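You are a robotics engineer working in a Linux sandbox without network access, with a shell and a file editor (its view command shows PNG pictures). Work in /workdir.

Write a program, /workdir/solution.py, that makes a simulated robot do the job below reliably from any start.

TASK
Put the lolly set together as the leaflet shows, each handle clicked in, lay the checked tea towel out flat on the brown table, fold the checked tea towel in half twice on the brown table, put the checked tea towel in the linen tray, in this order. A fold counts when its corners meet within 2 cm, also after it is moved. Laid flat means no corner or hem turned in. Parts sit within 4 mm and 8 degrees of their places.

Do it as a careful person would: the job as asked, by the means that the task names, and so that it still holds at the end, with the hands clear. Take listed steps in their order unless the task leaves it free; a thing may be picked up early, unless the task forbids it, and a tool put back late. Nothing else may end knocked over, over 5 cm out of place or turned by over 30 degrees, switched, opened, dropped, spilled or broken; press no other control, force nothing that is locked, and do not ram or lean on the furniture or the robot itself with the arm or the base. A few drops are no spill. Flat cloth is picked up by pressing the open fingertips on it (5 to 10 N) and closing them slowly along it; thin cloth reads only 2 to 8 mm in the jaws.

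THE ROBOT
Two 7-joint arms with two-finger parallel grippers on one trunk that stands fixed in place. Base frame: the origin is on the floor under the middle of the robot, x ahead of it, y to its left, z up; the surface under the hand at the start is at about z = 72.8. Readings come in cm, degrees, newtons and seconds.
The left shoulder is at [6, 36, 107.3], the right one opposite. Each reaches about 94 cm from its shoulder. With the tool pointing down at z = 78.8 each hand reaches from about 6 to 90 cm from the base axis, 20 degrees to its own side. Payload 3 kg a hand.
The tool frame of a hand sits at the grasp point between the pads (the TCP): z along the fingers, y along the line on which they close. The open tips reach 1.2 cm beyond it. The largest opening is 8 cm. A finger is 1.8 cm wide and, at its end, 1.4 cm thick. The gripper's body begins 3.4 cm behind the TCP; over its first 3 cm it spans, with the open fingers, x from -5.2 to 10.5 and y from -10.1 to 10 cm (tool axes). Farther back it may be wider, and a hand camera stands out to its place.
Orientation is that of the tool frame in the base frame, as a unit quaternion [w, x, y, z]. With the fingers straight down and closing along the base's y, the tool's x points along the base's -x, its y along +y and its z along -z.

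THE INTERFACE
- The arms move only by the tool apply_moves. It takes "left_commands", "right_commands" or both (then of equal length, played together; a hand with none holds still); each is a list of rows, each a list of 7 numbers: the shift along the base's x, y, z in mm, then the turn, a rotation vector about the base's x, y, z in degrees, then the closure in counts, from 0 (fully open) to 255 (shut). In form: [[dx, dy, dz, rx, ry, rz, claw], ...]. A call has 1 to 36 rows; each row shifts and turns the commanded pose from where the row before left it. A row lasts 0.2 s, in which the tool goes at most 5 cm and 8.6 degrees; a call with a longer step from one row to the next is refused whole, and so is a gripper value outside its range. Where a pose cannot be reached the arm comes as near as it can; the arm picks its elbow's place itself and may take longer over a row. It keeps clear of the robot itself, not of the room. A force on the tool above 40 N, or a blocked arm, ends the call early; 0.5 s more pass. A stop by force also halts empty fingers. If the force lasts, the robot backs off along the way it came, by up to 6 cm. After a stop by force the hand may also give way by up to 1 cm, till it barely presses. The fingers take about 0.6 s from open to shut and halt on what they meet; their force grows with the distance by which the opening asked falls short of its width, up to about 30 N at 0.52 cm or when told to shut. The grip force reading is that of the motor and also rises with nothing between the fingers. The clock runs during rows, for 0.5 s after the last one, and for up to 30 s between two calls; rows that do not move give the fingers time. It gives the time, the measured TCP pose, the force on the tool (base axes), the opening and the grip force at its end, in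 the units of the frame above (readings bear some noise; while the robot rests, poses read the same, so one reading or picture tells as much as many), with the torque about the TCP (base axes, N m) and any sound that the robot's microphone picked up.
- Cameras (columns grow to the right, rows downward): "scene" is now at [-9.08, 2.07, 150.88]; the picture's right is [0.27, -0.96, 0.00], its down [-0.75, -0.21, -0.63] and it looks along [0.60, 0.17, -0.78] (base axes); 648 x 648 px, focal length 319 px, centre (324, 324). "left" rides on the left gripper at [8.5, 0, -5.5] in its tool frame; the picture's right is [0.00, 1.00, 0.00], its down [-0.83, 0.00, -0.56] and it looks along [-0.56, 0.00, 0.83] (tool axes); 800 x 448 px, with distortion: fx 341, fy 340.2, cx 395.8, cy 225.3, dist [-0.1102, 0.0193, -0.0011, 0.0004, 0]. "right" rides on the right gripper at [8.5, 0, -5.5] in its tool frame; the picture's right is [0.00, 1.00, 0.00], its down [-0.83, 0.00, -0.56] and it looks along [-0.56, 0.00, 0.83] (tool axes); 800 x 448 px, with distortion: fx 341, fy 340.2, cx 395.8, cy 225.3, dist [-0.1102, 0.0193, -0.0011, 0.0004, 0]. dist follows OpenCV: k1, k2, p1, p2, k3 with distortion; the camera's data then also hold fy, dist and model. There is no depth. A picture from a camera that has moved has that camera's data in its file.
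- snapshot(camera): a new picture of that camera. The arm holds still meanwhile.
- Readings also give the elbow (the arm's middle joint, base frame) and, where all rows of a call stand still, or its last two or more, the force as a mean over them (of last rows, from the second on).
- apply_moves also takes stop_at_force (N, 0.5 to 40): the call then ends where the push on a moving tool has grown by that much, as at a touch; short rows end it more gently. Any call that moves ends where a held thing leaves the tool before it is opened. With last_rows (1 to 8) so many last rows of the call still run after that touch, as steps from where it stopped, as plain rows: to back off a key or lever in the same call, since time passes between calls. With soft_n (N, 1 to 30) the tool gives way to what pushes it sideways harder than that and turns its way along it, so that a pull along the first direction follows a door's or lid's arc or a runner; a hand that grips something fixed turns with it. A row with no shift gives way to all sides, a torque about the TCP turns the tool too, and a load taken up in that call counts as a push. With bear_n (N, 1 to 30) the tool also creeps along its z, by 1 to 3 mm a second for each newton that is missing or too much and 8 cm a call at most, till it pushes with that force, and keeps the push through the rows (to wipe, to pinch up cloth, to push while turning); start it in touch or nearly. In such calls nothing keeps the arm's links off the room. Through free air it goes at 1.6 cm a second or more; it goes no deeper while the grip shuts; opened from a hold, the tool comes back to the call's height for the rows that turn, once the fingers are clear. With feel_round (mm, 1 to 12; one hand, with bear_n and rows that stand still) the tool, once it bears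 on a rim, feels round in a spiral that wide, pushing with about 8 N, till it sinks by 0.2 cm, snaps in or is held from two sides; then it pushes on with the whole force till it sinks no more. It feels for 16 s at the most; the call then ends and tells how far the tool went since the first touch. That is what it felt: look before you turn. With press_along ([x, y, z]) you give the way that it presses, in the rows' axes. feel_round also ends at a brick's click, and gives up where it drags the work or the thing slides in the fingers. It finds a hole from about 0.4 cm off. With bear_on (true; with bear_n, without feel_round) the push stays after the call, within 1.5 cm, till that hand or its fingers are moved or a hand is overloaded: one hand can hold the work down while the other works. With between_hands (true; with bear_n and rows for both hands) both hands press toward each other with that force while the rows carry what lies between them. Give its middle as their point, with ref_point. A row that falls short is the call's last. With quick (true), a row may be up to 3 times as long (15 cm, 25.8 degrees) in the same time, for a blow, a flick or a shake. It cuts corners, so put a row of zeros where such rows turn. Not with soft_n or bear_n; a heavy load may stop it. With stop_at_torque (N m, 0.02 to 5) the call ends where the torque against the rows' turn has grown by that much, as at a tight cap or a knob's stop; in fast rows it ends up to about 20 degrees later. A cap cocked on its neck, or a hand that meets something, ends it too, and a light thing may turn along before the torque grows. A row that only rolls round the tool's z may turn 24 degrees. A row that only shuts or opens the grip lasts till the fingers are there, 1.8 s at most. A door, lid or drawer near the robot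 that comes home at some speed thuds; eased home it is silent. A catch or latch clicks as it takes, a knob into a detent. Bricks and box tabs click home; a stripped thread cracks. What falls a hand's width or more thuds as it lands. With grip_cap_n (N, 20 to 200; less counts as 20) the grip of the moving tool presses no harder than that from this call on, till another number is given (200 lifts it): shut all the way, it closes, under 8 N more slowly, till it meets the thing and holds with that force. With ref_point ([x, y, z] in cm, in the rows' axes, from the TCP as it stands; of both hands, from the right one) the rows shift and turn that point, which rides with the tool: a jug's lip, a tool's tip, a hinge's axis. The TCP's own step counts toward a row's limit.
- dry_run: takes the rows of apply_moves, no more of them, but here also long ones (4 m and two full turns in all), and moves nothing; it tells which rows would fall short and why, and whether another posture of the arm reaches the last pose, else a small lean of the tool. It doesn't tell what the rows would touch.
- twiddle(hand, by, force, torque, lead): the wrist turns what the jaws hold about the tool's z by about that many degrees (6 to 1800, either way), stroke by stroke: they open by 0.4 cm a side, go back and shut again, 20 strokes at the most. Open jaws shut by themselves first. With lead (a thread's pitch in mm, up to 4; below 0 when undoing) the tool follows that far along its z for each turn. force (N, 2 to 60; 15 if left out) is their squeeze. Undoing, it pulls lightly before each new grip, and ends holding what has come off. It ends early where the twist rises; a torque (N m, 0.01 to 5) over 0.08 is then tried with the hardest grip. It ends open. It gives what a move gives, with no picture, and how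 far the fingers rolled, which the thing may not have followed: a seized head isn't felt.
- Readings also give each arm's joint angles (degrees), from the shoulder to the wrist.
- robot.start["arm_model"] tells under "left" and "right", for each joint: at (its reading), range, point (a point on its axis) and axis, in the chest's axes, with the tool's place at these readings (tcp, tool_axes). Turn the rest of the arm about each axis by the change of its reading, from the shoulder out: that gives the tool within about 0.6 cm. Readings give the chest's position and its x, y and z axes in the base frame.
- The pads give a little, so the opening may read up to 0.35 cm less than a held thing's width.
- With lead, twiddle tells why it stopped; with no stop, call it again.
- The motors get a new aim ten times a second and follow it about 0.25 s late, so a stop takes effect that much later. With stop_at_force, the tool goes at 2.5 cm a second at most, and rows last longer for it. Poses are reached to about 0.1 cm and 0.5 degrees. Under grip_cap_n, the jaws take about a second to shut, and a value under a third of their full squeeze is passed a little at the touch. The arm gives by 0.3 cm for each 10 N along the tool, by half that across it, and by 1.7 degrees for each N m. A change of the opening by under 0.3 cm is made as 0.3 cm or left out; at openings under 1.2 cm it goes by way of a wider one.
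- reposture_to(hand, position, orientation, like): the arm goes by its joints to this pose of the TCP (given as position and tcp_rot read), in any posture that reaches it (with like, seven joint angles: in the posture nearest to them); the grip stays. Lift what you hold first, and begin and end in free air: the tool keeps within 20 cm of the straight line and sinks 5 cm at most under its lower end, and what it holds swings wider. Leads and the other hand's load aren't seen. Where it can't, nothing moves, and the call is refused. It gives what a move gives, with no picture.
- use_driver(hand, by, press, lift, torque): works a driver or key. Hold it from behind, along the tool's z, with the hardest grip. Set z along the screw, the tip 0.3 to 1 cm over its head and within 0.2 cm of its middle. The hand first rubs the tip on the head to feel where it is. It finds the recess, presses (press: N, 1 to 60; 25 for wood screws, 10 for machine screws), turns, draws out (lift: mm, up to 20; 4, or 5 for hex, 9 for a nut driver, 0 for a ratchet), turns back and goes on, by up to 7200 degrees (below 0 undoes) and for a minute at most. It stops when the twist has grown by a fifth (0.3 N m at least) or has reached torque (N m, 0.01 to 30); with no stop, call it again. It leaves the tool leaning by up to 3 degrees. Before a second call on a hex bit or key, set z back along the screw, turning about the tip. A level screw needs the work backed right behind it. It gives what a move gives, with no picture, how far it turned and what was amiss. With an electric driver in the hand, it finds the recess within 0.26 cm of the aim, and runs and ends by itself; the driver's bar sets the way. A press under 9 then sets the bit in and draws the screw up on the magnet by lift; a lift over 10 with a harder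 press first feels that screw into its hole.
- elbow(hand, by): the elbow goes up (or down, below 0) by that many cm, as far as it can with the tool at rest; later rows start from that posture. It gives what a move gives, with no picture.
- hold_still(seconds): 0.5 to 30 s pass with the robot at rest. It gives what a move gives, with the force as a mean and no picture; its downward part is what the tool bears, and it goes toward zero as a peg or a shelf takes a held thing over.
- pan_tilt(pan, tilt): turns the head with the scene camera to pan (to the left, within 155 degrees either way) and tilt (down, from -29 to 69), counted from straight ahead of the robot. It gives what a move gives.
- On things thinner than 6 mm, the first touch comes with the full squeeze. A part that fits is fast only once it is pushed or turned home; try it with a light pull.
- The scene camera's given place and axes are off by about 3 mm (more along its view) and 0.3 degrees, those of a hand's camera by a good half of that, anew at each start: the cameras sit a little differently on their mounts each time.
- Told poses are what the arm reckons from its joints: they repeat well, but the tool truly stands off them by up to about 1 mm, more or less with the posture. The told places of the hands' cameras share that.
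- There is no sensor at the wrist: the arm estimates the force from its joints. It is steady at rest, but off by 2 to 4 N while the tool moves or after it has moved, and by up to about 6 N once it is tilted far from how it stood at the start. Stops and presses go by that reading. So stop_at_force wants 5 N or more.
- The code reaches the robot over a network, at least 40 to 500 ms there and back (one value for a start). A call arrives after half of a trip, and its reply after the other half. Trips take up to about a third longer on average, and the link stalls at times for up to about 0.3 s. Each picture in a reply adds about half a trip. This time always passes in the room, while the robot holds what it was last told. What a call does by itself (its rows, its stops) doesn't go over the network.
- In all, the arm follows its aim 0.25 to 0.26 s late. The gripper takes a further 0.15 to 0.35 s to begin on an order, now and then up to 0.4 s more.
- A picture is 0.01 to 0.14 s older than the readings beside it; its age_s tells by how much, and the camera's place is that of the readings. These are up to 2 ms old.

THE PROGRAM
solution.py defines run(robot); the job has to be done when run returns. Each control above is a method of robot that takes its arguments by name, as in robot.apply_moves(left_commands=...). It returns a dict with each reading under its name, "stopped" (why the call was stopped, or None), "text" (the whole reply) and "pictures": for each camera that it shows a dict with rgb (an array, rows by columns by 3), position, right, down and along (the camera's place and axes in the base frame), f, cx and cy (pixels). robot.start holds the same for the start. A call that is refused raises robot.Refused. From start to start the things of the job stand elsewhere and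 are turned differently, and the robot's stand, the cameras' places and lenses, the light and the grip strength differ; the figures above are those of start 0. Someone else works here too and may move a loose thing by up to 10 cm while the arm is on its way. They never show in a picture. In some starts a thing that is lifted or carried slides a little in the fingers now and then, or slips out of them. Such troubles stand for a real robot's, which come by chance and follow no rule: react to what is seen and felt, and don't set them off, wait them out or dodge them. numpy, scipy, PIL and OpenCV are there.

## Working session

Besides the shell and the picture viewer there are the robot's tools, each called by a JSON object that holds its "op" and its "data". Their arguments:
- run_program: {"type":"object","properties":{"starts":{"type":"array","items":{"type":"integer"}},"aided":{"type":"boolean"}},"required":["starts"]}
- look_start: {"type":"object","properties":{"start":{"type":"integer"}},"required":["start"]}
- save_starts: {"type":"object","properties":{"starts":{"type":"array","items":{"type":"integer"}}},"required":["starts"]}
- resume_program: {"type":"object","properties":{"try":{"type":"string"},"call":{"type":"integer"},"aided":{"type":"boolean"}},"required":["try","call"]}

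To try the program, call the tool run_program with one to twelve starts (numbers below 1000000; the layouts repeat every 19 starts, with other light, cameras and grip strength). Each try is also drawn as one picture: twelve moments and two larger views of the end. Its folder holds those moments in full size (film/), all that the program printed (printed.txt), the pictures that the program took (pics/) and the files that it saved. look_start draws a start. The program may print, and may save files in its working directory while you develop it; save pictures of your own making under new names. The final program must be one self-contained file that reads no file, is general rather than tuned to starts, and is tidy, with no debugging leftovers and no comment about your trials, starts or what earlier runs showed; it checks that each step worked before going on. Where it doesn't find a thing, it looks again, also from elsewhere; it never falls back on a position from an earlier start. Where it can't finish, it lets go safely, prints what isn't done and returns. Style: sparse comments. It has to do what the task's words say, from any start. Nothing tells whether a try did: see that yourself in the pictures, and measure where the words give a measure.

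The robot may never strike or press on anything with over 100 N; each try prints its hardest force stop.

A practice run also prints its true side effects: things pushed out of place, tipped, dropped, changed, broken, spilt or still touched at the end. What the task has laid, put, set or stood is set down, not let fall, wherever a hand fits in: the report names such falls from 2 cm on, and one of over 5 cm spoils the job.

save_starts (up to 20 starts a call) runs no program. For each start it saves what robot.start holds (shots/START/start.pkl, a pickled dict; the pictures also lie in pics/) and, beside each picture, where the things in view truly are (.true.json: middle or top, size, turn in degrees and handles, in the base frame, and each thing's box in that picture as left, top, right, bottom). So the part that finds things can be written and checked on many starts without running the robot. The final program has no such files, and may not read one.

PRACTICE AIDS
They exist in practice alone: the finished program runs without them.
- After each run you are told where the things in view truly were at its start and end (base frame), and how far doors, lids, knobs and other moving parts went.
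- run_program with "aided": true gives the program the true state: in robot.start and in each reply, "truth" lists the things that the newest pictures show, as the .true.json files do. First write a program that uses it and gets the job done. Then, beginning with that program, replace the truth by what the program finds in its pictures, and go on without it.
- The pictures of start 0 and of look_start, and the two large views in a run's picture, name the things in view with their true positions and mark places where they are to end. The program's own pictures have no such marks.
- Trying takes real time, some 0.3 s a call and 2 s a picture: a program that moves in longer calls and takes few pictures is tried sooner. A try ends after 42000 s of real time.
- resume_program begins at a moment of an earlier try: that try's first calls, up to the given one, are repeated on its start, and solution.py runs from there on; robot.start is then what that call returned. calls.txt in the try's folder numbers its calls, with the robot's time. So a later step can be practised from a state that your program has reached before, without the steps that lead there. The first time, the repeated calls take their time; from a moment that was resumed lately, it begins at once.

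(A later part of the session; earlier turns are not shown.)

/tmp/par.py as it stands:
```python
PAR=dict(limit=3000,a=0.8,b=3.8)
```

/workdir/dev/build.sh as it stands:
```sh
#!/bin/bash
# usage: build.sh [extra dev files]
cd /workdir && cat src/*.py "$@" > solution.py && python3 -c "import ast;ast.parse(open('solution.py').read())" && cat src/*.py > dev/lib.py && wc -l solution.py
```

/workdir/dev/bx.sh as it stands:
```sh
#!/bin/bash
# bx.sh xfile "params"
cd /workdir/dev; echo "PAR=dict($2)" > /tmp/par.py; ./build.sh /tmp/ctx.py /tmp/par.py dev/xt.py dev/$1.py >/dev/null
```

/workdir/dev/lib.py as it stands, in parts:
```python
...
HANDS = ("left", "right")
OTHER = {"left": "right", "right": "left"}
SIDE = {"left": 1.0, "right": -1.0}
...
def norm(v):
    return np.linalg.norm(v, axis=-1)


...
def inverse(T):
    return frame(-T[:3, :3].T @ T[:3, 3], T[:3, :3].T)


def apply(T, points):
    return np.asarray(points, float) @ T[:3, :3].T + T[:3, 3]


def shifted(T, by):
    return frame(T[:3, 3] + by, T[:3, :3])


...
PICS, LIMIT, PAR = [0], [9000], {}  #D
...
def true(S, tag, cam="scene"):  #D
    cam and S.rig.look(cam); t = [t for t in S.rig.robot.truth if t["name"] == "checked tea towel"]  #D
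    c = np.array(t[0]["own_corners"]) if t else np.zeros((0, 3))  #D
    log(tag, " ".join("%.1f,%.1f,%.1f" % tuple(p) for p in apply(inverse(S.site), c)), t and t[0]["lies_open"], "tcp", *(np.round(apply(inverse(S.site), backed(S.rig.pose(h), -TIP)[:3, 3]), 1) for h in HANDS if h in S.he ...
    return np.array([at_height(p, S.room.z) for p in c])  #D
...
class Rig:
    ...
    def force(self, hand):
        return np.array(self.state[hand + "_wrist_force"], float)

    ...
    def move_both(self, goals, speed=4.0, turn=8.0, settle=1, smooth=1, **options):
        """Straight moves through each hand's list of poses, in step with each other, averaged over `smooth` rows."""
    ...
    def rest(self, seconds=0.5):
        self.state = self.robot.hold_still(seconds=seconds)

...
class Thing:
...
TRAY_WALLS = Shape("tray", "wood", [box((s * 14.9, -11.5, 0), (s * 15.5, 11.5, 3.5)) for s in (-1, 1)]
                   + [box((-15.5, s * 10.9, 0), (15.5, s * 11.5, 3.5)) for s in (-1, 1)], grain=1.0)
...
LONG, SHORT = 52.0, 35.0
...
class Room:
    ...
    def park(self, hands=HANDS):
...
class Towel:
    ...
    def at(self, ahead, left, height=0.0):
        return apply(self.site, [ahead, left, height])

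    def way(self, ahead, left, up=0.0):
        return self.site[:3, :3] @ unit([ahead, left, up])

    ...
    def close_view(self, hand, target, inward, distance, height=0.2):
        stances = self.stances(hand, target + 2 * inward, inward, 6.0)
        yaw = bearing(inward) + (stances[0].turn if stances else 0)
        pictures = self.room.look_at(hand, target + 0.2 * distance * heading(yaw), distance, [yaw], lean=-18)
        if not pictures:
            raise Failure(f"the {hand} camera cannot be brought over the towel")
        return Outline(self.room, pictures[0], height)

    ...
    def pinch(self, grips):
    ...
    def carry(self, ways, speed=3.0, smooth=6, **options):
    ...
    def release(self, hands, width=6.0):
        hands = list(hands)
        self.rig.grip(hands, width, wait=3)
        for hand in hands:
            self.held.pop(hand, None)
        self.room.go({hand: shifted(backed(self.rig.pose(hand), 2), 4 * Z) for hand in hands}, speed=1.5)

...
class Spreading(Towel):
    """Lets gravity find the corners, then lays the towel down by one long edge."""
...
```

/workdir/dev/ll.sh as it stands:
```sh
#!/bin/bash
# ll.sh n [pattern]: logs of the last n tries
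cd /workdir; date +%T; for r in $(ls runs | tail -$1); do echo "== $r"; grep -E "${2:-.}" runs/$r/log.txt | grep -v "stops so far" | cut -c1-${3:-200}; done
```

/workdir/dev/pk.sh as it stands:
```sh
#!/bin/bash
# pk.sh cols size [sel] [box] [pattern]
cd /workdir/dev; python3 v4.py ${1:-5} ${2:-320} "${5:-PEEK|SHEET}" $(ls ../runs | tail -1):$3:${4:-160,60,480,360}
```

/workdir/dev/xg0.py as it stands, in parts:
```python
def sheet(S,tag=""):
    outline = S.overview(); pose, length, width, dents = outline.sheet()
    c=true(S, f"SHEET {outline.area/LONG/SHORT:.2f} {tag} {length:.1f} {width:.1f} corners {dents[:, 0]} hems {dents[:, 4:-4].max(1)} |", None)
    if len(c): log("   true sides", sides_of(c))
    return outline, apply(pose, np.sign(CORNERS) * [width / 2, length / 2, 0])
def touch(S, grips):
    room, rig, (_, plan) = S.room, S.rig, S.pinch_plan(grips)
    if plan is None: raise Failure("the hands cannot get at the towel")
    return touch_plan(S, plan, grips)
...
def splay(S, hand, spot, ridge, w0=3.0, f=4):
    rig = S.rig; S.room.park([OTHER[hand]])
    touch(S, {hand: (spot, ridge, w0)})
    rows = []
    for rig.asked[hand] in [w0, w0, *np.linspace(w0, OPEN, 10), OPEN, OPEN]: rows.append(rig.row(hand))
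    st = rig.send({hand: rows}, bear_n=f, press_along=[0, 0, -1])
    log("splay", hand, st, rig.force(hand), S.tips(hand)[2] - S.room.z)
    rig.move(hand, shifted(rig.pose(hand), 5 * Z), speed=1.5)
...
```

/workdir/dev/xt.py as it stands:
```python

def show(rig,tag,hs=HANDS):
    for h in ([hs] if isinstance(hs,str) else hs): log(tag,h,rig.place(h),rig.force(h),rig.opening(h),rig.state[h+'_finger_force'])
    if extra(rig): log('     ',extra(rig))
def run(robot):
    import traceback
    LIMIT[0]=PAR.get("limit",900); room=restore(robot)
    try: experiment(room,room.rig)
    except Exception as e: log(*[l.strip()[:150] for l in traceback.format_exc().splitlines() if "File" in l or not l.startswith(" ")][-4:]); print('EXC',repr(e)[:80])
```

```bash
cd /workdir/dev; ./ll.sh 1 "SHEET|sides|pinch|up|File|joints|lack|splay|touch|laid|strok" 190; ./pk.sh
```

```text
15:05:06
== 093_start13
[5 953s 4r] SHEET 0.94  51.6 35.4 corners [1.39 0.95 0.78 3.34] hems [1.33 0.96 3.15 2.12] | -16.8,-24.3,-0.0 17.1,-21.4,1.0 12.6,29.1,0.6 -17.8,23.0,1.2 0.94 tcp
[5 953s 4r]    true sides [34.01 50.76 31.03 47.28]
[13 970s 28r] pinch left w [3.] touch [0.15] lean [(0, 0)] [0.23]
[22 990s 75r] pinch right w [3.] touch [0.17] lean [(0, 0)] [0.0]
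[22 990s 75r] File "solution.py", line 2716, in take_across File "solution.py", line 2017, in pinch File "solution.py", line 2024, in check_holds <run_path>.Failure: the towel is not in the 
```

View /workdir/dev/a.png

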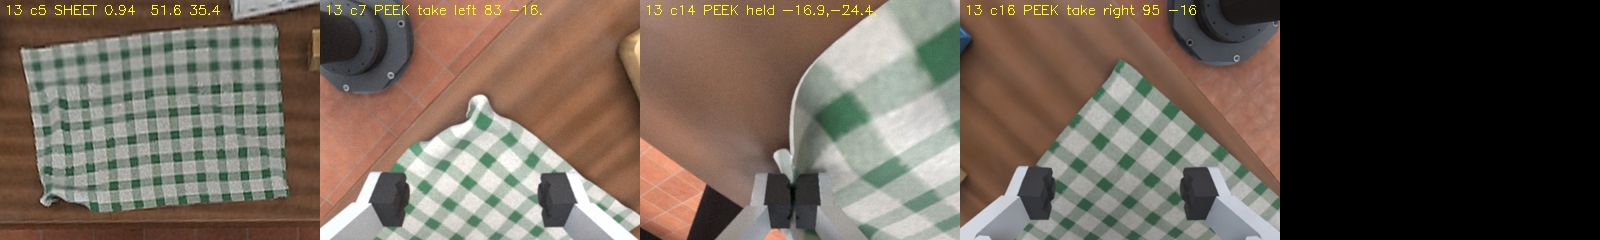

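```bash
cd /workdir/dev; cat > xi0.py <<'E'
def slide(S, pose, by):
    rig = S.rig
    touch(S, {h: (apply(pose, [0, 14 * SIDE[h], 0]), pose[:3, 0], 0.0) for h in HANDS})
    rig.move_both({h: shifted(rig.pose(h), by) for h in HANDS}, speed=0.8, settle=2, bear_n=4, press_along=[0, 0, -1])
    rig.move_both({h: shifted(rig.pose(h), 5 * Z) for h in HANDS}, speed=1.5)
    return shifted(pose, by)
def ridge(S, half, *stops):
    return {h: [(S.at(ahead, SIDE[h] * half, height), S.way(0, -SIDE[h])) for ahead, height in stops] for h in HANDS}
def flip(S, pose):
    rig, m, half = S.rig, PAR.get("m", 2.5), PAR.get("half", 20)
    S.pinch({h: (apply(pose, [SHORT / 2 - m, half * SIDE[h], 0]), -SIDE[h] * pose[:3, 1], PAR.get("w", 2.0)) for h in HANDS})
    true(S, "PEEK held", "right")
    S.carry(ridge(S, half - 0.2, (-2, 12), (-12, 36), (18, 38), (22, 34)), speed=2.5, smooth=3); rig.rest(1.5)
    true(S, f"PEEK up {rig.force('left')} {rig.force('right')}")
    S.carry(ridge(S, half - 0.2, (14, 28), (-11, 5), (-16, 0.6)), speed=2.5, smooth=3)
    true(S, "PEEK laid", "right")
    S.release(HANDS, 3.0)
E
cat > xi1.py <<'E'
def experiment(room,rig):
    S=Spreading(room); room.tray=Thing(TRAY_WALLS,room.tray.pose)
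    outline, corners = sheet(S); pose = outline.sheet()[0]
    pose = slide(S, pose, (S.edge - 4 + SHORT / 2 - apply(inverse(S.site), pose[:3, 3])[0]) * S.way(1, 0))
    flip(S, pose)
    outline, corners = sheet(S); pose = outline.sheet()[0]
    for left in (21, 10, 0, -10, -21):
        hand = "left" if left > 0 else "right"; room.park([OTHER[hand]]); inward = pose[:3, 0]
        spot = apply(pose, [-SHORT / 2 + 1, left, 0])
        o = S.close_view(hand, spot, -SIDE[hand] * pose[:3, 1], 20); true(S, "PEEK before", None)
        spot = o.hems[np.argmin(norm((o.hems - spot) @ pose[:3, :3] * [0.2, 1, 0]))]; w = PAR.get("w0", 2.5)
        splay(S, hand, spot + (1.5 + w / 2) * inward, -SIDE[hand] * pose[:3, 1], w, PAR.get("f", 8)); true(S, "PEEK after", hand)
    sheet(S)
E
cat xg0.py xi0.py xi1.py > xi.py; ./bx.sh xi "limit=3000"
```

```text
(no output)
```

{"op": "resume_program", "data": {"try": "086_start13", "call": 421, "aided": true}}

```text
start 13: the program ran to its end; ended at 994 s after 22 calls; force stops 0; side effects: du towel is still touched; picture: runs/094_start13/film.png
truly, at the start (base frame, cm): lolly stand middle [63.2, -24.7, 75.1], turned -84.0 degrees; filling funnel middle [46.2, -9.8, 75.7], turned -95.0 degrees; lolly mould middle [55.9, -9.8, 76.6], turned -90.0 degrees; lolly mould middle [51.9, -18.6, 76.6], turned -96.0 degrees; lolly mould middle [50.9, -37.4, 76.6], turned -78.0 degrees; lolly handle middle [54.1, 0.1, 74.6], turned 65.0 degrees; lolly handle middle [62.6, -42.0, 74.6], turned 114.0 degrees; lolly handle middle [68.7, -7.9, 74.6], turned 146.0 degrees; checked tea towel middle [65.1, 17.1, 75.1], its own corners [[56.9, 12.7, 73.1], [64.3, 4.2, 74.3], [75.3, 28.1, 73.1], [60.7, 28.8, 73.2]],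 25% lying open; brown table top [74.2, 15.3, 73.0], turned -84.0 degrees; tray top [60.6, 60.0, 73.6], turned -95.0 degrees; drying block middle [75.0, -23.3, 74.5], turned -84.0 degrees; lolly set leaflet middle [95.6, -16.6, 86.2], turned -72.0 degrees
truly, at the end (base frame, cm): lolly stand middle [62.9, -34.5, 75.1], turned -85.0 degrees; filling funnel middle [66.6, -34.2, 77.3], turned 117.0 degrees; lolly mould middle [60.8, -29.1, 77.4], turned 95.0 degrees; lolly mould middle [61.3, -34.6, 77.4], turned 95.0 degrees; lolly mould middle [61.8, -40.3, 77.4], turned 95.0 degrees; lolly handle middle [60.8, -29.1, 80.3], turned 95.0 degrees; lolly handle middle [61.8, -40.3, 80.3], turned -85.0 degrees; lolly handle middle [61.3, -34.6, 80.3], turned 95.0 degrees; checked tea towel middle [53.8, 13.3, 73.1], its own corners [[41.6, -14.9, 73.1], [74.4, -7.9, 74.1], [65.4, 41.5, 73.6], [36.1, 31.8, 74.2]], 94% lying open; brown table top [74.2, 15.3, 73.0], turned -84.0 degrees; tray top [60.6, 60.0, 73.6], turned -95.0 degrees; drying block middle [75.0, -23.3, 74.5], turned -84.0 degrees; linen tray middle [60.6, 60.0, 74.7], turned -95.0 degrees; lolly set leaflet middle [95.6, -16.6, 86.2], turned -72.0 degrees
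EXC Failure('the towel is not in the left hand')
```

```bash
cd /workdir/dev; ./ll.sh 1 "SHEET|sides|pinch|up|File|joints|lack|splay|touch|laid|strok" 190; ./pk.sh
```

```text
15:07:54
== 094_start13
[5 953s 4r] SHEET 0.94  51.6 35.4 corners [1.39 0.95 0.78 3.34] hems [1.33 0.96 3.15 2.12] | -16.8,-24.3,-0.0 17.1,-21.4,1.0 12.6,29.1,0.6 -17.8,23.0,1.2 0.94 tcp
[5 953s 4r]    true sides [34.01 50.76 31.03 47.28]
[11 969s 26r] touch left 0.05 [ 1.  -1.3  2.2] lean 0 right 0.16 [-0.5  2.1  1.6] lean 0
[22 994s 72r] pinch left right w [2. 2.] touch [0.07 0.21] lean [(0, 0), (0, 0)] [0.0, 0.0]
[22 994s 72r] File "solution.py", line 2721, in flip File "solution.py", line 2017, in pinch File "solution.py", line 2024, in check_holds <run_path>.Failure: the towel is not in the left ha
```

View /workdir/dev/a.png

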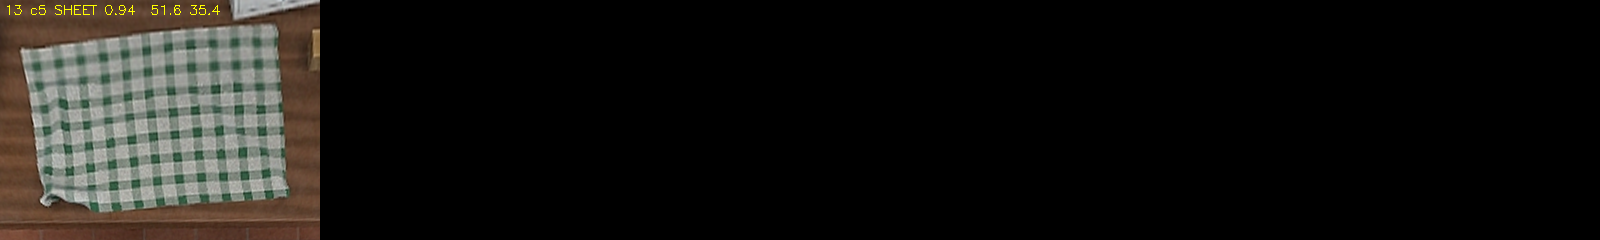

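```bash
cd /workdir/dev; ./bx.sh xi "limit=3000,w=5.0,m=3.8,half=22.5,w0=3"
```

```text
(no output)
```

{"op": "resume_program", "data": {"try": "086_start13", "call": 421, "aided": true}}

```text
start 13: the program ran to its end; ended at 1091 s after 65 calls; force stops 0; side effects: none; picture: runs/095_start13/film.png
truly, at the start (base frame, cm): lolly stand middle [63.2, -24.7, 75.1], turned -84.0 degrees; filling funnel middle [46.2, -9.8, 75.7], turned -95.0 degrees; lolly mould middle [55.9, -9.8, 76.6], turned -90.0 degrees; lolly mould middle [51.9, -18.6, 76.6], turned -96.0 degrees; lolly mould middle [50.9, -37.4, 76.6], turned -78.0 degrees; lolly handle middle [54.1, 0.1, 74.6], turned 65.0 degrees; lolly handle middle [62.6, -42.0, 74.6], turned 114.0 degrees; lolly handle middle [68.7, -7.9, 74.6], turned 146.0 degrees; checked tea towel middle [65.1, 17.1, 75.1], its own corners [[56.9, 12.7, 73.1], [64.3, 4.2, 74.3], [75.3, 28.1, 73.1], [60.7, 28.8, 73.2]], 25% lying open; brown table top [74.2, 15.3, 73.0], turned -84.0 degrees; tray top [60.6, 60.0, 73.6], turned -95.0 degrees; drying block middle [75.0, -23.3, 74.5], turned -84.0 degrees; lolly set leaflet middle [95.6, -16.6, 86.2], turned -72.0 degrees
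truly, at the end (base frame, cm): lolly stand middle [62.9, -34.5, 75.1], turned -85.0 degrees; filling funnel middle [66.6, -34.2, 77.3], turned 117.0 degrees; lolly mould middle [60.8, -29.1, 77.4], turned 95.0 degrees; lolly mould middle [61.3, -34.6, 77.4], turned 95.0 degrees; lolly mould middle [61.8, -40.3, 77.4], turned 95.0 degrees; lolly handle middle [60.8, -29.1, 80.3], turned 95.0 degrees; lolly handle middle [61.8, -40.3, 80.3], turned -85.0 degrees; lolly handle middle [61.3, -34.6, 80.3], turned 95.0 degrees; checked tea towel middle [53.5, 11.0, 73.1], its own corners [[74.8, -10.6, 74.0], [45.4, -15.1, 75.1], [38.6, 34.5, 74.3], [66.7, 36.9, 73.1]], 88% lying open; tray top [60.6, 60.0, 73.6], turned -95.0 degrees; drying block middle [75.0, -23.3, 74.5], turned -84.0 degrees
EXC Failure('the hands cannot get at the towel')
```

```bash
cd /workdir/dev; ./ll.sh 1 "SHEET|sides|pinch|up|File|joints|lack|splay|touch|laid|strok" 190; ./pk.sh
```

```text
15:12:13
== 095_start13
[5 953s 4r] SHEET 0.94  51.6 35.4 corners [1.38 0.94 0.78 3.34] hems [1.32 0.96 3.15 2.12] | -16.8,-24.3,-0.0 17.1,-21.4,1.0 12.6,29.1,0.6 -17.8,23.0,1.2 0.94 tcp
[5 953s 4r]    true sides [34.01 50.76 31.03 47.28]
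[11 968s 20r] touch left 0.05 [1.1 0.8 0.9] lean 0 right 0.16 [-1.   1.4  0.9] lean 0
[22 998s 67r] pinch left right w [5. 5.] touch [0.11 0.21] lean [(0, 0), (0, 0)] [0.26, 0.29]
[27 1010s 97r] PEEK up [ 2.6 -1.2  0.9] [-2.5  0.4  0.6] 23.8,-25.8,4.6 23.6,-25.4,34.8 23.3,24.6,32.8 22.0,22.1,5.1 0.11 tcp [22.  22.3 34.1] [ 22.  -22.3  34.9]
[29 1016s 113r] PEEK laid 14.0,-26.3,0.9 -14.5,-25.7,1.1 -14.4,24.5,-0.0 13.3,23.5,-0.0 0.87 tcp [-16.1  22.3   0.6] [-16.1 -22.3   0.7]
[34 1025s 124r] SHEET 0.90  51.6 32.9 corners [1.68 0.35 0.92 1.16] hems [0.7  0.43 1.12 1.11] | 14.0,-26.3,0.9 -16.1,-24.9,2.1 -14.8,24.6,1.5 13.3,23.5,-0.0 0.88 tcp
[34 1025s 124r]    true sides [30.15 49.45 28.06 49.85]
[40 1037s 136r] touch left 0.12 [ 0.6 -1.4  2.9] lean 0
[41 1047s 160r] splay left None [ 3.2 -2.7  8.4] 0.06
[49 1060s 174r] touch left 0.11 [ 1.  -1.7  1.3] lean 0
[50 1063s 183r] splay left None [3.2 0.1 7.8] 0.05
[60 1083s 200r] touch right 0.23 [-1.6 -0.1  3. ] lean 0
[61 1087s 211r] splay right None [-0.3  1.   8. ] 0.16
[65 1090s 216r] File "solution.py", line 2739, in experiment File "solution.py", line 2690, in splay File "solution.py", line 2677, in touch <run_path>.Failure: the hands cannot get at the t
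```

View /workdir/dev/a.png

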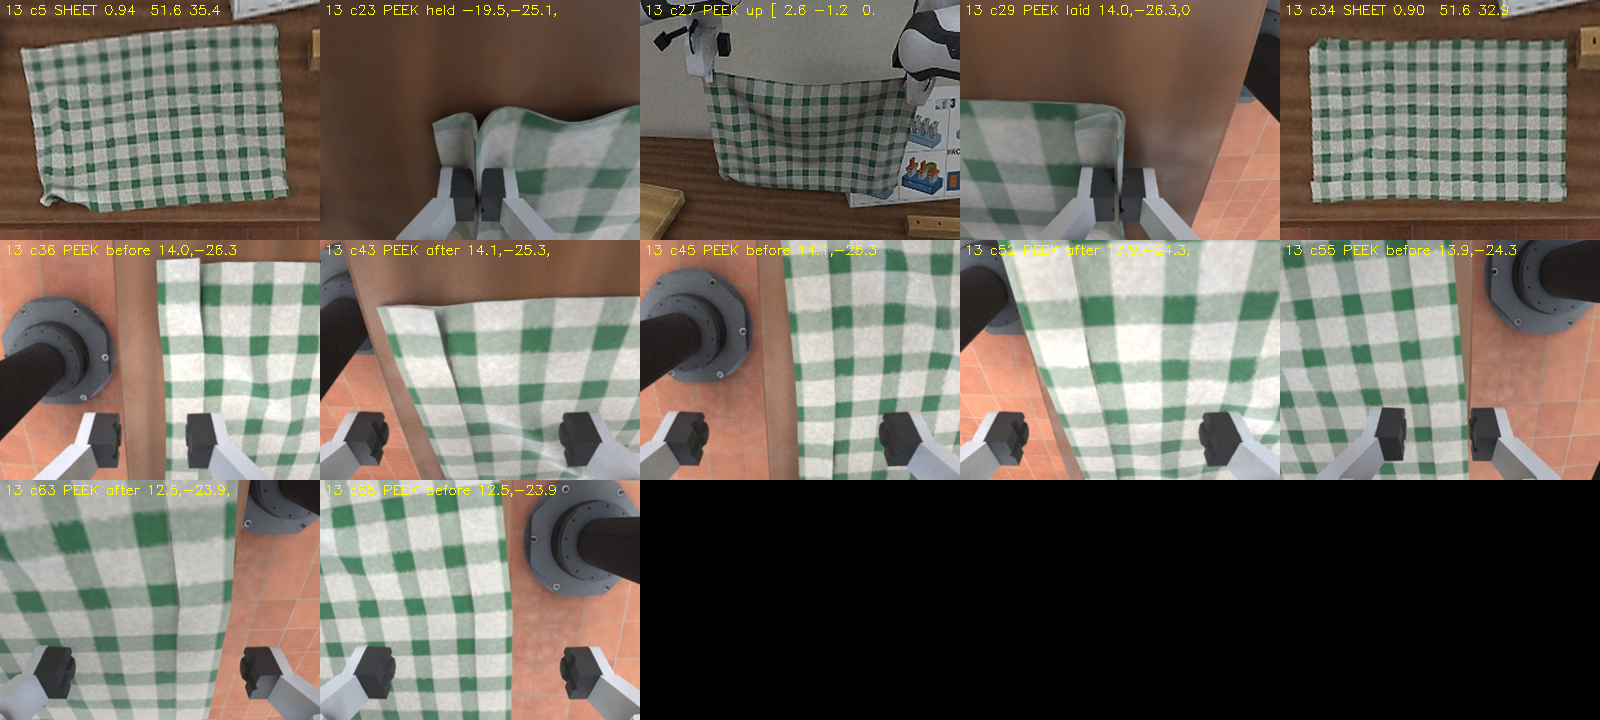

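```bash
cd /workdir; ls; ls dev dev/src; wc -l dev/src/*.py; cat dev/build.sh
```

```text
dev
old
pics
runs
shots
solution.py
src
start0
dev:
a.png
b.png
build.sh
bx.sh
col.pkl
ctx.py
e.py
ed.py
fake.py
fk2.py
hm.py
l.sh
last.sh
lay.pkl
lib.py
ll.sh
m1.py
m10.py
m11.py
m12.py
m13.py
m14.py
m15.py
m16.py
m17.py
m18.py
m19.py
m2.py
m20.py
m21.py
m22.py
m23.py
m24.py
m3.py
m4.py
m5.py
m6.py
m7.py
m8.py
m9.py
mont.py
par.sh
pk.sh
pv.py
sh.sh
tools.py
v.py
v2.py
v3.py
v4.py
w1.py
w2.py
w3.py
w4.py
x1.py
x10.py
x11.py
x12.py
x13.py
x14.py
x2.py
x20.py
x21.py
x22.py
x23.py
x23b.py
x24.py
x25.py
x25b.py
x26.py
x27.py
x3.py
x4.py
x5.py
x6.py
x7.py
x8.py
x9.py
xe.py
xg.py
xg0.py
xh.py
xh0.py
xh1.py
xi.py
xi0.py
xi1.py
xm.py
xt.py
xu.py
z.py
zh.sh
zz.sh
#!/bin/bash
# usage: build.sh [extra dev files]
cd /workdir && cat src/*.py "$@" > solution.py && python3 -c "import ast;ast.parse(open('solution.py').read())" && cat src/*.py > dev/lib.py && wc -l solution.pyls: cannot access 'dev/src': No such file or directory
wc: 'dev/src/*.py': No such file or directory
```

```bash
cd /workdir/dev; cat src/32_towel.py
```

```text
cat: src/32_towel.py: No such file or directory
```

```bash
cd /workdir; wc -l src/*.py; cat src/32_towel.py
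```

```text
   274 src/00_core.py
    44 src/01_dev.py
   138 src/05_rig.py
   169 src/10_vision.py
    82 src/12_models.py
    90 src/14_fit.py
   208 src/16_world.py
   290 src/18_room.py
    85 src/20_grasps.py
   438 src/22_lolly.py
    99 src/30_cloth.py
   349 src/32_towel.py
   103 src/34_fold.py
   174 src/35_rim.py
    45 src/36_stow.py
    45 src/90_run.py
     7 src/95_dev.py
  2640 total
# ---------------------------------------------------------------- handling the towel

class Stance:
    """How a hand stands on the towel to pinch up a ridge."""

    def __init__(self, cost, tool, joints, turn):
        self.cost, self.tool, self.joints, self.turn = cost, tool, joints, turn


class Towel:
    """Moves of the hands on the towel, about a clear site on the table.

    A grip is a spot, the way that the pinched ridge runs from it and the opening of the jaws.
    """

    ROLL_ROOM = 80

    def __init__(self, room):
        self.room, self.rig = room, room.rig
        self.site = room.towel_site()
        self.edge = -(inverse(room.table.pose) @ self.site)[0, 3]
        self.centre = float(np.clip(-self.site[1, 3], -8, 8))
        self.held = {}

    def at(self, ahead, left, height=0.0):
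        return apply(self.site, [ahead, left, height])

    def way(self, ahead, left, up=0.0):
        return self.site[:3, :3] @ unit([ahead, left, up])

    def tips(self, hand):
        return backed(self.rig.pose(hand), -TIP)[:3, 3]

    def overview(self):
        self.room.park()
        for turn in (0, 25, -25):
            self.rig.turn_head(bearing(self.at(9, 0)) + turn, 50)
            picture = self.rig.look("scene")
            self.room.heap = find_heap(picture, self.room.table)
            with contextlib.suppress(Failure):
                return Outline(self.room, picture)
        raise Failure("the towel is not on the table")

    def close_view(self, hand, target, inward, distance, height=0.2):
        stances = self.stances(hand, target + 2 * inward, inward, 6.0)
        yaw = bearing(inward) + (stances[0].turn if stances else 0)
        pictures = self.room.look_at(hand, target + 0.2 * distance * heading(yaw), distance, [yaw], lean=-18)
        if not pictures:
            raise Failure(f"the {hand} camera cannot be brought over the towel")
        return Outline(self.room, pictures[0], height)

    def stances(self, hand, spot, ridge, width):
        room, arm, options = self.room, self.rig.arms[hand], list(itertools.product((0, 180), (0, 12, -12, 24, -24, 35, -35)))
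        tools = [backed(down(spot, bearing(ridge) + turn, lean), TIP) for turn, lean in options]
        tools = [shifted(tool, (room.z - fingers(tool, width)[0].lowest) * Z) for tool in tools]
        joints, slack = arm.solve(tools)
        slack = np.minimum(slack, arm.solve([shifted(tool, 6 * Z) for tool in tools], joints)[1])
        points, found = room.obstacles(), []
        for (turn, lean), tool, q, spare in zip(options, tools, joints, slack):
            if spare > 4:
                parts = hand_parts(tool, width)
                free = min(clearance(parts, points), room.arm_room(hand, q, points), parts[-1].lowest - room.z - 1)
                cost = abs(lean) / 40 + turn / 900 + max(20 - spare, 0) / 20 + max(self.ROLL_ROOM - arm.roll_room(q), 0) / 50
                found.append(Stance(cost + tightness(free, 1.0), tool, q, turn))
        return sorted((s for s in found if s.cost < np.inf), key=lambda s: s.cost)

    def together(self, choices):
        """The cost of the stances, one for each hand, that go together best, and those stances."""
        best = np.inf, None
        for stances in itertools.product(*choices.values()):
            cost, plan = sum(s.cost for s in stances), dict(zip(choices, stances))
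            if cost < best[0]:
                cost += tightness(self.room.room_between({h: plan[h].joints if h in plan else self.rig.joints(h) for h in HANDS}), 4.0)
                best = min(best, (cost, plan), key=lambda b: b[0])
        return best

    def pinch_plan(self, grips):
        return self.together({hand: self.stances(hand, *grip) for hand, grip in grips.items()})

    def pinch(self, grips):
        room, rig, (_, plan) = self.room, self.rig, self.pinch_plan(grips)
        if plan is None:
            raise Failure("the hands cannot get at the towel")
        rig.asked.update({hand: grip[2] for hand, grip in grips.items()})
        room.travel({h: shifted(s.tool, 5 * Z) for h, s in plan.items()}, {h: s.joints for h, s in plan.items()})
        rig.move_both({h: shifted(s.tool, 1.3 * Z) for h, s in plan.items()}, speed=0.5, settle=0, stop_at_force=7)
        for hand, stance in plan.items():
            rig.probe(hand, shifted(stance.tool, -0.6 * Z), 0.16, 6)
        touched = np.array([rig.place(h)[2] - s.tool[2, 3] for h, s in plan.items()])  #D
        rows = {hand: [] for hand in plan}
        for share, hand in itertools.product([1, 1, *np.linspace(1, 0, int(2 * max(rig.asked[h] for h in plan)) + 2), 0, 0], plan):
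            rig.asked[hand] = share * grips[hand][2]
            rows[hand].append(rig.row(hand))
        if rig.send(rows, bear_n=5, press_along=[0, 0, -1]):
            log("   SPIKE", rig.state["stopped"][:80])  #D
            rig.grip(plan, 0.0)
        rig.move_both({hand: shifted(rig.pose(hand), 0.8 * Z) for hand in plan})
        log("pinch", *plan, "w", np.array([g[2] for g in grips.values()]), "touch", touched, "lean", [(round(angle_between(s.tool[:3, 2], -Z)), s.turn) for s in plan.values()], [rig.opening(h) for h in plan])  #D
        self.held.update({hand: stance.turn for hand, stance in plan.items()})
        self.check_holds()

    def check_holds(self):
        lost = [hand for hand in self.held if self.rig.opening(hand) < 0.06]
        for hand in lost:
            del self.held[hand]
        if lost:
            raise Failure(f"the towel is not in the {lost[0]} hand")

    def holds(self, hand, point, ridge, last):
        """Stances that bring the fingertips to a point, those first in which the tool leans and turns least."""
        room, arm = self.room, self.rig.arms[hand]
        wished = down(point, bearing(ridge), 90 - angle_between(ridge, Z)) @ frame(R=rot(Z, last.turn))
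        hinge = np.cross(point - arm.shoulder, Z)
        turns = np.array(list(itertools.product((0, 12, 25, 40, 55, 70, -15, -30, -45), (0, 25, -25, 55, -55, 95, -95, 140, -140))))
        tools = [backed(frame(point, rot(hinge, tilt) @ rot(Z, spin) @ wished[:3, :3]), TIP) for tilt, spin in turns]
        tools = [shifted(t, max(0.0, point[2] - min(f.lowest for f in fingers(t, 1.0))) * Z) for t in tools]
        joints, slack = arm.solve(tools, last.joints)
        if (slack > 3).mean() < 0.2:
            joints, slack = arm.solve(tools)
        costs = np.abs(turns) @ [1, 1.2] + 2 * np.maximum(16 - slack, 0) + np.maximum(np.abs(joints - last.joints).max(1) - 110, 0)
        points = room.obstacles()
        for k in np.argsort(costs):
            parts = hand_parts(tools[k], 1.0)
            if slack[k] > 3 and min(clearance(parts, points), room.arm_room(hand, joints[k], points), parts[-1].lowest - room.z) > 0.3:
                yield Stance(costs[k] / 40, tools[k], joints[k], last.turn)

    def track(self, ways, plan):
        """Costs and stances along ways, whose stops are points for the fingertips with the way that the pinched ridge is to run."""
        for stops in zip(*ways.values()):
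            cost, plan = self.together({h: itertools.islice(self.holds(h, *stop, plan[h]), 9) for h, stop in zip(ways, stops)})
            if plan is None:
                raise Failure("the arms cannot take the towel where it should go")
            yield cost, plan

    def carry(self, ways, speed=3.0, smooth=6, **options):
        track = list(self.track(ways, {h: Stance(0, self.rig.pose(h), self.rig.joints(h), self.held[h]) for h in ways}))
        goals = {hand: [plan[hand].tool for _, plan in track] for hand in ways}
        stopped = self.rig.move_both(goals, speed=speed, smooth=smooth, **options)
        self.check_holds()
        if not (stopped and options):
            self.room.check(stopped, {})
            self.room.go({hand: poses[-1] for hand, poses in goals.items() if not self.rig.is_at(hand, poses[-1])})

    def release(self, hands, width=6.0):
        hands = list(hands)
        self.rig.grip(hands, width, wait=3)
        for hand in hands:
            self.held.pop(hand, None)
        self.room.go({hand: shifted(backed(self.rig.pose(hand), 2), 4 * Z) for hand in hands}, speed=1.5)

    def put_down(self):
        """Lowers onto the table whatever the hands still hold of the towel."""
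        for ahead in (4, 0, 8):
            with contextlib.suppress(Failure):
                self.check_holds()
                if self.held:
                    lefts = {h: -8 + 9 * SIDE[h] * (len(self.held) - 1) for h in self.held}
                    self.room.park(set(HANDS) - set(self.held))
                    self.carry({h: [(self.at(ahead, left, height), self.way(0, -SIDE[h]))
                                    for height in (max(self.tips(h)[2] - self.room.z, 38), 4)] for h, left in lefts.items()}, speed=2.0)
                break
        self.release(self.held) if self.held else None

    def middle_grips(self, corners, width, depth):
        """Both ways to give the hands the middles of two opposite sides."""
        ends = (corners[::2] + corners[1::2]) / 2
        line = unit(ends[1] - ends[0])
        grips = [(ends[0] + depth * line, line, width), (ends[1] - depth * line, -line, width)]
        return [dict(zip(HANDS, order)) for order in (grips, grips[::-1])]

    def measure(self, corners, height=0.2):
        """Looks closely at the corners, two with each hand; returns where they are and how much each lacks of its tip."""
        self.room.park()
        grips = min(self.middle_grips(corners, 6.0, 0.0), key=lambda g: self.pinch_plan(g)[0])
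        inwards = unit(unit(np.roll(corners, 1, 0) - corners) + unit(np.roll(corners, -1, 0) - corners))
        found, lacks = corners.copy(), np.zeros(4)
        for hand, (middle, line, _) in grips.items():
            self.room.park([OTHER[hand]])
            outline = self.close_view(hand, middle, line, 0.55 * norm(corners[0] - corners[1]), height)
            for k in np.argsort(norm(corners - middle))[:2]:
                found[k] = outline.square(outline.corner_like(corners[k], inwards[k], 6.0).tip, inwards[k])
                lacks[k] = -outline.reach(found[k], inwards[k])
        true(self, f"measured {' '.join('%.1f,%.1f' % tuple(p[:2]) for p in apply(inverse(self.site), found))} sides {sides_of(found)} lacks {lacks} |")  #D
        return found, lacks


class Spreading(Towel):
    """Lets gravity find the corners, then lays the towel down by one long edge."""

    def spread(self):
        """Returns the corners of the towel once it lies flat."""
        relays = 0
        for _ in range(12):
            outline = self.overview()
            pose, length, width, dents = outline.sheet()
            corners, share = apply(pose, np.sign(CORNERS) * [width / 2, length / 2, 0]), outline.area / (LONG * SHORT)
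            true(self, f"SHEET {share:.2f} {length:.1f} {width:.1f} corners {dents[:, 0]} hems {dents[:, 4:-4].max(1)} at {apply(inverse(self.site), pose[:3, 3])[:2]} {gap(pose, self.site)[1]:.0f} |", None)  #D
            try:
                across = gap(pose, self.site)[1] < 35
                if across and share > 0.9 and dents[:, 0].max() < 2.8 and dents[:, 4:-4].max() < 1.8:
                    self.smooth(corners)
                    corners, lacks = self.measure(corners)
                    if lacks.max() < 0.8 and np.abs(sides_of(corners) - [LONG, SHORT] * 2).max() < 1.3:
                        return corners
                    dents[:, 0] = lacks
                if across and share > 0.65 and length > LONG - 8 and relays < 3:
                    relays += 1
                    for hand, corner in zip(HANDS, corners[::-1]):
                        self.take_corner(hand, corner, self.way(1, -SIDE[hand]), 9.0)
                else:
                    relays = 0
                    self.unfold(outline)
                self.lay_out()
            except Failure as trouble:
                true(self, f"TROUBLE {trouble}")  #D
                self.put_down()
        raise Failure("the towel does not come to lie flat")

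    def take_corner(self, hand, tip, inward, within):
        for depth in (1.6, 2.0, 2.6):
            outline = self.close_view(hand, tip, inward, 18 + within)
            corner = outline.corner_like(tip, inward, within)
            true(self, f"corner {hand} {apply(inverse(self.site), corner.tip)[:2]} {bearing(corner.inward):.0f} angle {corner.angle:.0f} off {norm(corner.tip - tip):.1f} |", None)  #D
            spot, width = outline.span(corner, depth)
            others = set(self.held)
            try:
                return self.pinch({hand: (spot, corner.inward, min(width + 1.2, OPEN))})
            except Failure:
                if set(self.held) != others:
                    raise
                tip, inward = corner.tip, corner.inward
                self.room.go({hand: self.room.raised(self.rig.pose(hand), 7)})
        raise Failure(f"the {hand} hand gets no hold of the towel")

    def unfold(self, outline):
        hand = self.take_any(outline)
        for _ in range(7):
            length = self.take_lowest(hand)
            hand = OTHER[hand]
            if length > DIAGONAL - 8 and self.stretch() > DIAGONAL - 7:
                hand = self.show_flaps()
                self.release([hand])
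                self.take_corner(hand, self.at(self.edge + 5, self.centre / 2 + 10.5 * SIDE[hand]), self.way(1, 0), 9.0)
                return
        raise Failure("the towel does not come open")

    def take_any(self, outline):
        plans = [(self.pinch_plan({hand: (c.tip + 2 * c.inward, c.inward, OPEN)})[0] + abs(c.angle - 80) / 60, hand, c)
                 for c in outline.corners(150) for hand in HANDS]
        for _, hand, corner in sorted(plans, key=lambda plan: plan[0])[:3]:
            with contextlib.suppress(Failure):
                self.room.park([OTHER[hand]])
                self.take_corner(hand, corner.tip, corner.inward, 7.0)
                return hand
        raise Failure("no corner of the towel can be taken")

    def take_lowest(self, hand):
        """Hangs the towel from one hand, trails its lowest corner on the table and takes that with the other.

        Returns how long the towel hung down.
        """
        other, side = OTHER[hand], SIDE[hand]
        inward = self.way(0, -side)
        if other in self.held:
            self.carry({h: [(self.at(0, self.centre + 14 * SIDE[h], 20 if h == hand else 10), self.way(0, -SIDE[h]))] for h in HANDS})
            self.release([other])
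        self.room.park([other])
        feet = [self.at(0, self.centre + side * left) for left in range(-14, 12, 2)]
        foot = next((f for f in feet if self.rig.arms[hand].span(f) < 80), feet[-1])
        self.carry({hand: [(at_height(self.rig.place(hand), self.room.z + 36), inward), (foot + (DIAGONAL + 3) * Z, inward)]})
        length = self.hanging_length(hand)
        true(self, f"hang {length:.1f} |", None)  #D
        self.carry({hand: [(foot - way * inward + max(length + height, 14) * Z, inward)
                           for way, height in ((0, 1), (28, -13), (42, -24))]}, speed=2.2)
        rim = Outline(self.room, self.rig.look("scene")).points
        self.take_corner(other, rim[np.argmax(rim @ inward)], -inward, 8.0)
        return length

    def hanging_length(self, hand):
        picture, top = self.rig.look("scene"), self.rig.place(hand)
        try:
            rim = Outline(self.room, picture).points
        except Failure:
            return DIAGONAL / 2
        heights = picture.on_plane(picture.project(rim), top, unit(at_height(top - picture.eye, 0)))[:, 2]
        return float(np.clip(top[2] - TIP - heights.min(), DIAGONAL / 2, DIAGONAL - 1))

    def diagonal(self, *stops):
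        return {h: [(self.at(ahead, self.centre / 2 + SIDE[h] * half, height), self.way(0, -SIDE[h])) for ahead, half, height in stops]
                for h in HANDS}

    def stretch(self):
        """Pulls the towel taut between the hands; returns their distance."""
        self.carry(self.diagonal((0, 19, 28), (13, 21, 37)))
        self.carry(self.diagonal((13, DIAGONAL / 2 - 2.5, 35)), stop_at_force=9)
        log("stretch", norm(self.tips("left") - self.tips("right")), self.rig.force("left"), self.rig.force("right"), bool(self.rig.state["stopped"]))  #D
        return norm(self.tips("left") - self.tips("right"))

    def show_flaps(self):
        """Draws the free corners of the diagonally held towel over the table's rim; returns the hand next to the upper one."""
        self.carry(self.diagonal((self.edge - 6, 27.5, 35)), speed=2.0)
        self.rig.rest(1.5)
        self.carry(self.diagonal((self.edge - 6, 27.5, 20)), speed=2.0, smooth=2)
        self.carry(self.diagonal((self.edge + 25, 27, 13), (self.edge + 31, 25.5, 7)), speed=2.0, smooth=3)
        outline = Outline(self.room, self.rig.look("scene"))
        slant = wrap(outline.weave(self.at(self.edge + 21, self.centre / 2), 5) - bearing(self.way(1, 0)), 90)
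        true(self, f"flaps {slant:.0f} |", None)  #D
        return "right" if slant < 0 else "left"

    def long_edge(self, *stops):
        return {h: [(self.at(ahead, SIDE[h] * (LONG / 2 - slack), height), self.way(1, -SIDE[h])) for ahead, slack, height in stops]
                for h in HANDS}

    def lay_out(self):
        """Hangs the towel from its long edge and draws it onto the site from behind."""
        self.carry(self.long_edge((-3, 6, 25), (18, 4, SHORT + 3)))
        slack, end = self.tauten(), max(self.edge + 3, -2 - SHORT / 2)
        self.carry(self.long_edge((22, slack, SHORT + 0.5)), smooth=2)
        self.rig.rest(1.0)
        true(self, "sheet |")  #D
        self.carry(self.long_edge((14, slack, SHORT - 5), (end + 5, slack, 5), (end, slack + 0.3, 0.6)), speed=3.0, smooth=3)
        true(self, "laid |", "right")  #D
        self.release(HANDS)

    def tauten(self):
        """Draws the held long edge straight without stretching it; returns how far each hand is to stay inside its end."""
        rig, across, pull = self.rig, self.way(0, 1), 0.0
        for _ in range(int((LONG - 2.4 - norm(self.tips("left") - self.tips("right"))) / 0.8)):
            rig.move_both({h: shifted(rig.pose(h), 0.4 * SIDE[h] * across) for h in HANDS}, settle=2)
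            pull = (rig.force("right") - rig.force("left")) @ across / 2
            if pull > 4.5:
                break
        log("   taut", norm(self.tips("left") - self.tips("right")), pull)  #D
        return (LONG - norm(self.tips("left") - self.tips("right"))) / 2 + max(pull - 1.5, 0) / 8

    def smooth(self, corners):
        """Presses the creases that pinches leave out of the corners."""
        room, rig = self.room, self.rig
        for hand, tip in zip(HANDS + HANDS[::-1], corners):
            inward = self.way(*-np.sign(apply(inverse(self.site), tip))[:2])
            _, plan = self.pinch_plan({hand: (tip + 2 * inward, inward, 4.0)})
            for depth, rig.asked[hand] in ((2.0, 3.6), (0.0, 1.3)) * bool(plan):
                tool = shifted(plan[hand].tool, depth * inward)
                room.travel({hand: shifted(tool, 4 * Z)}, {hand: plan[hand].joints})
                rig.move(hand, shifted(tool, 1.5 * Z), speed=0.5, settle=0)
                rig.probe(hand, shifted(tool, -0.4 * Z), 0.2, 7)
                rig.move(hand, shifted(tool, 4 * Z), speed=1.5)
```

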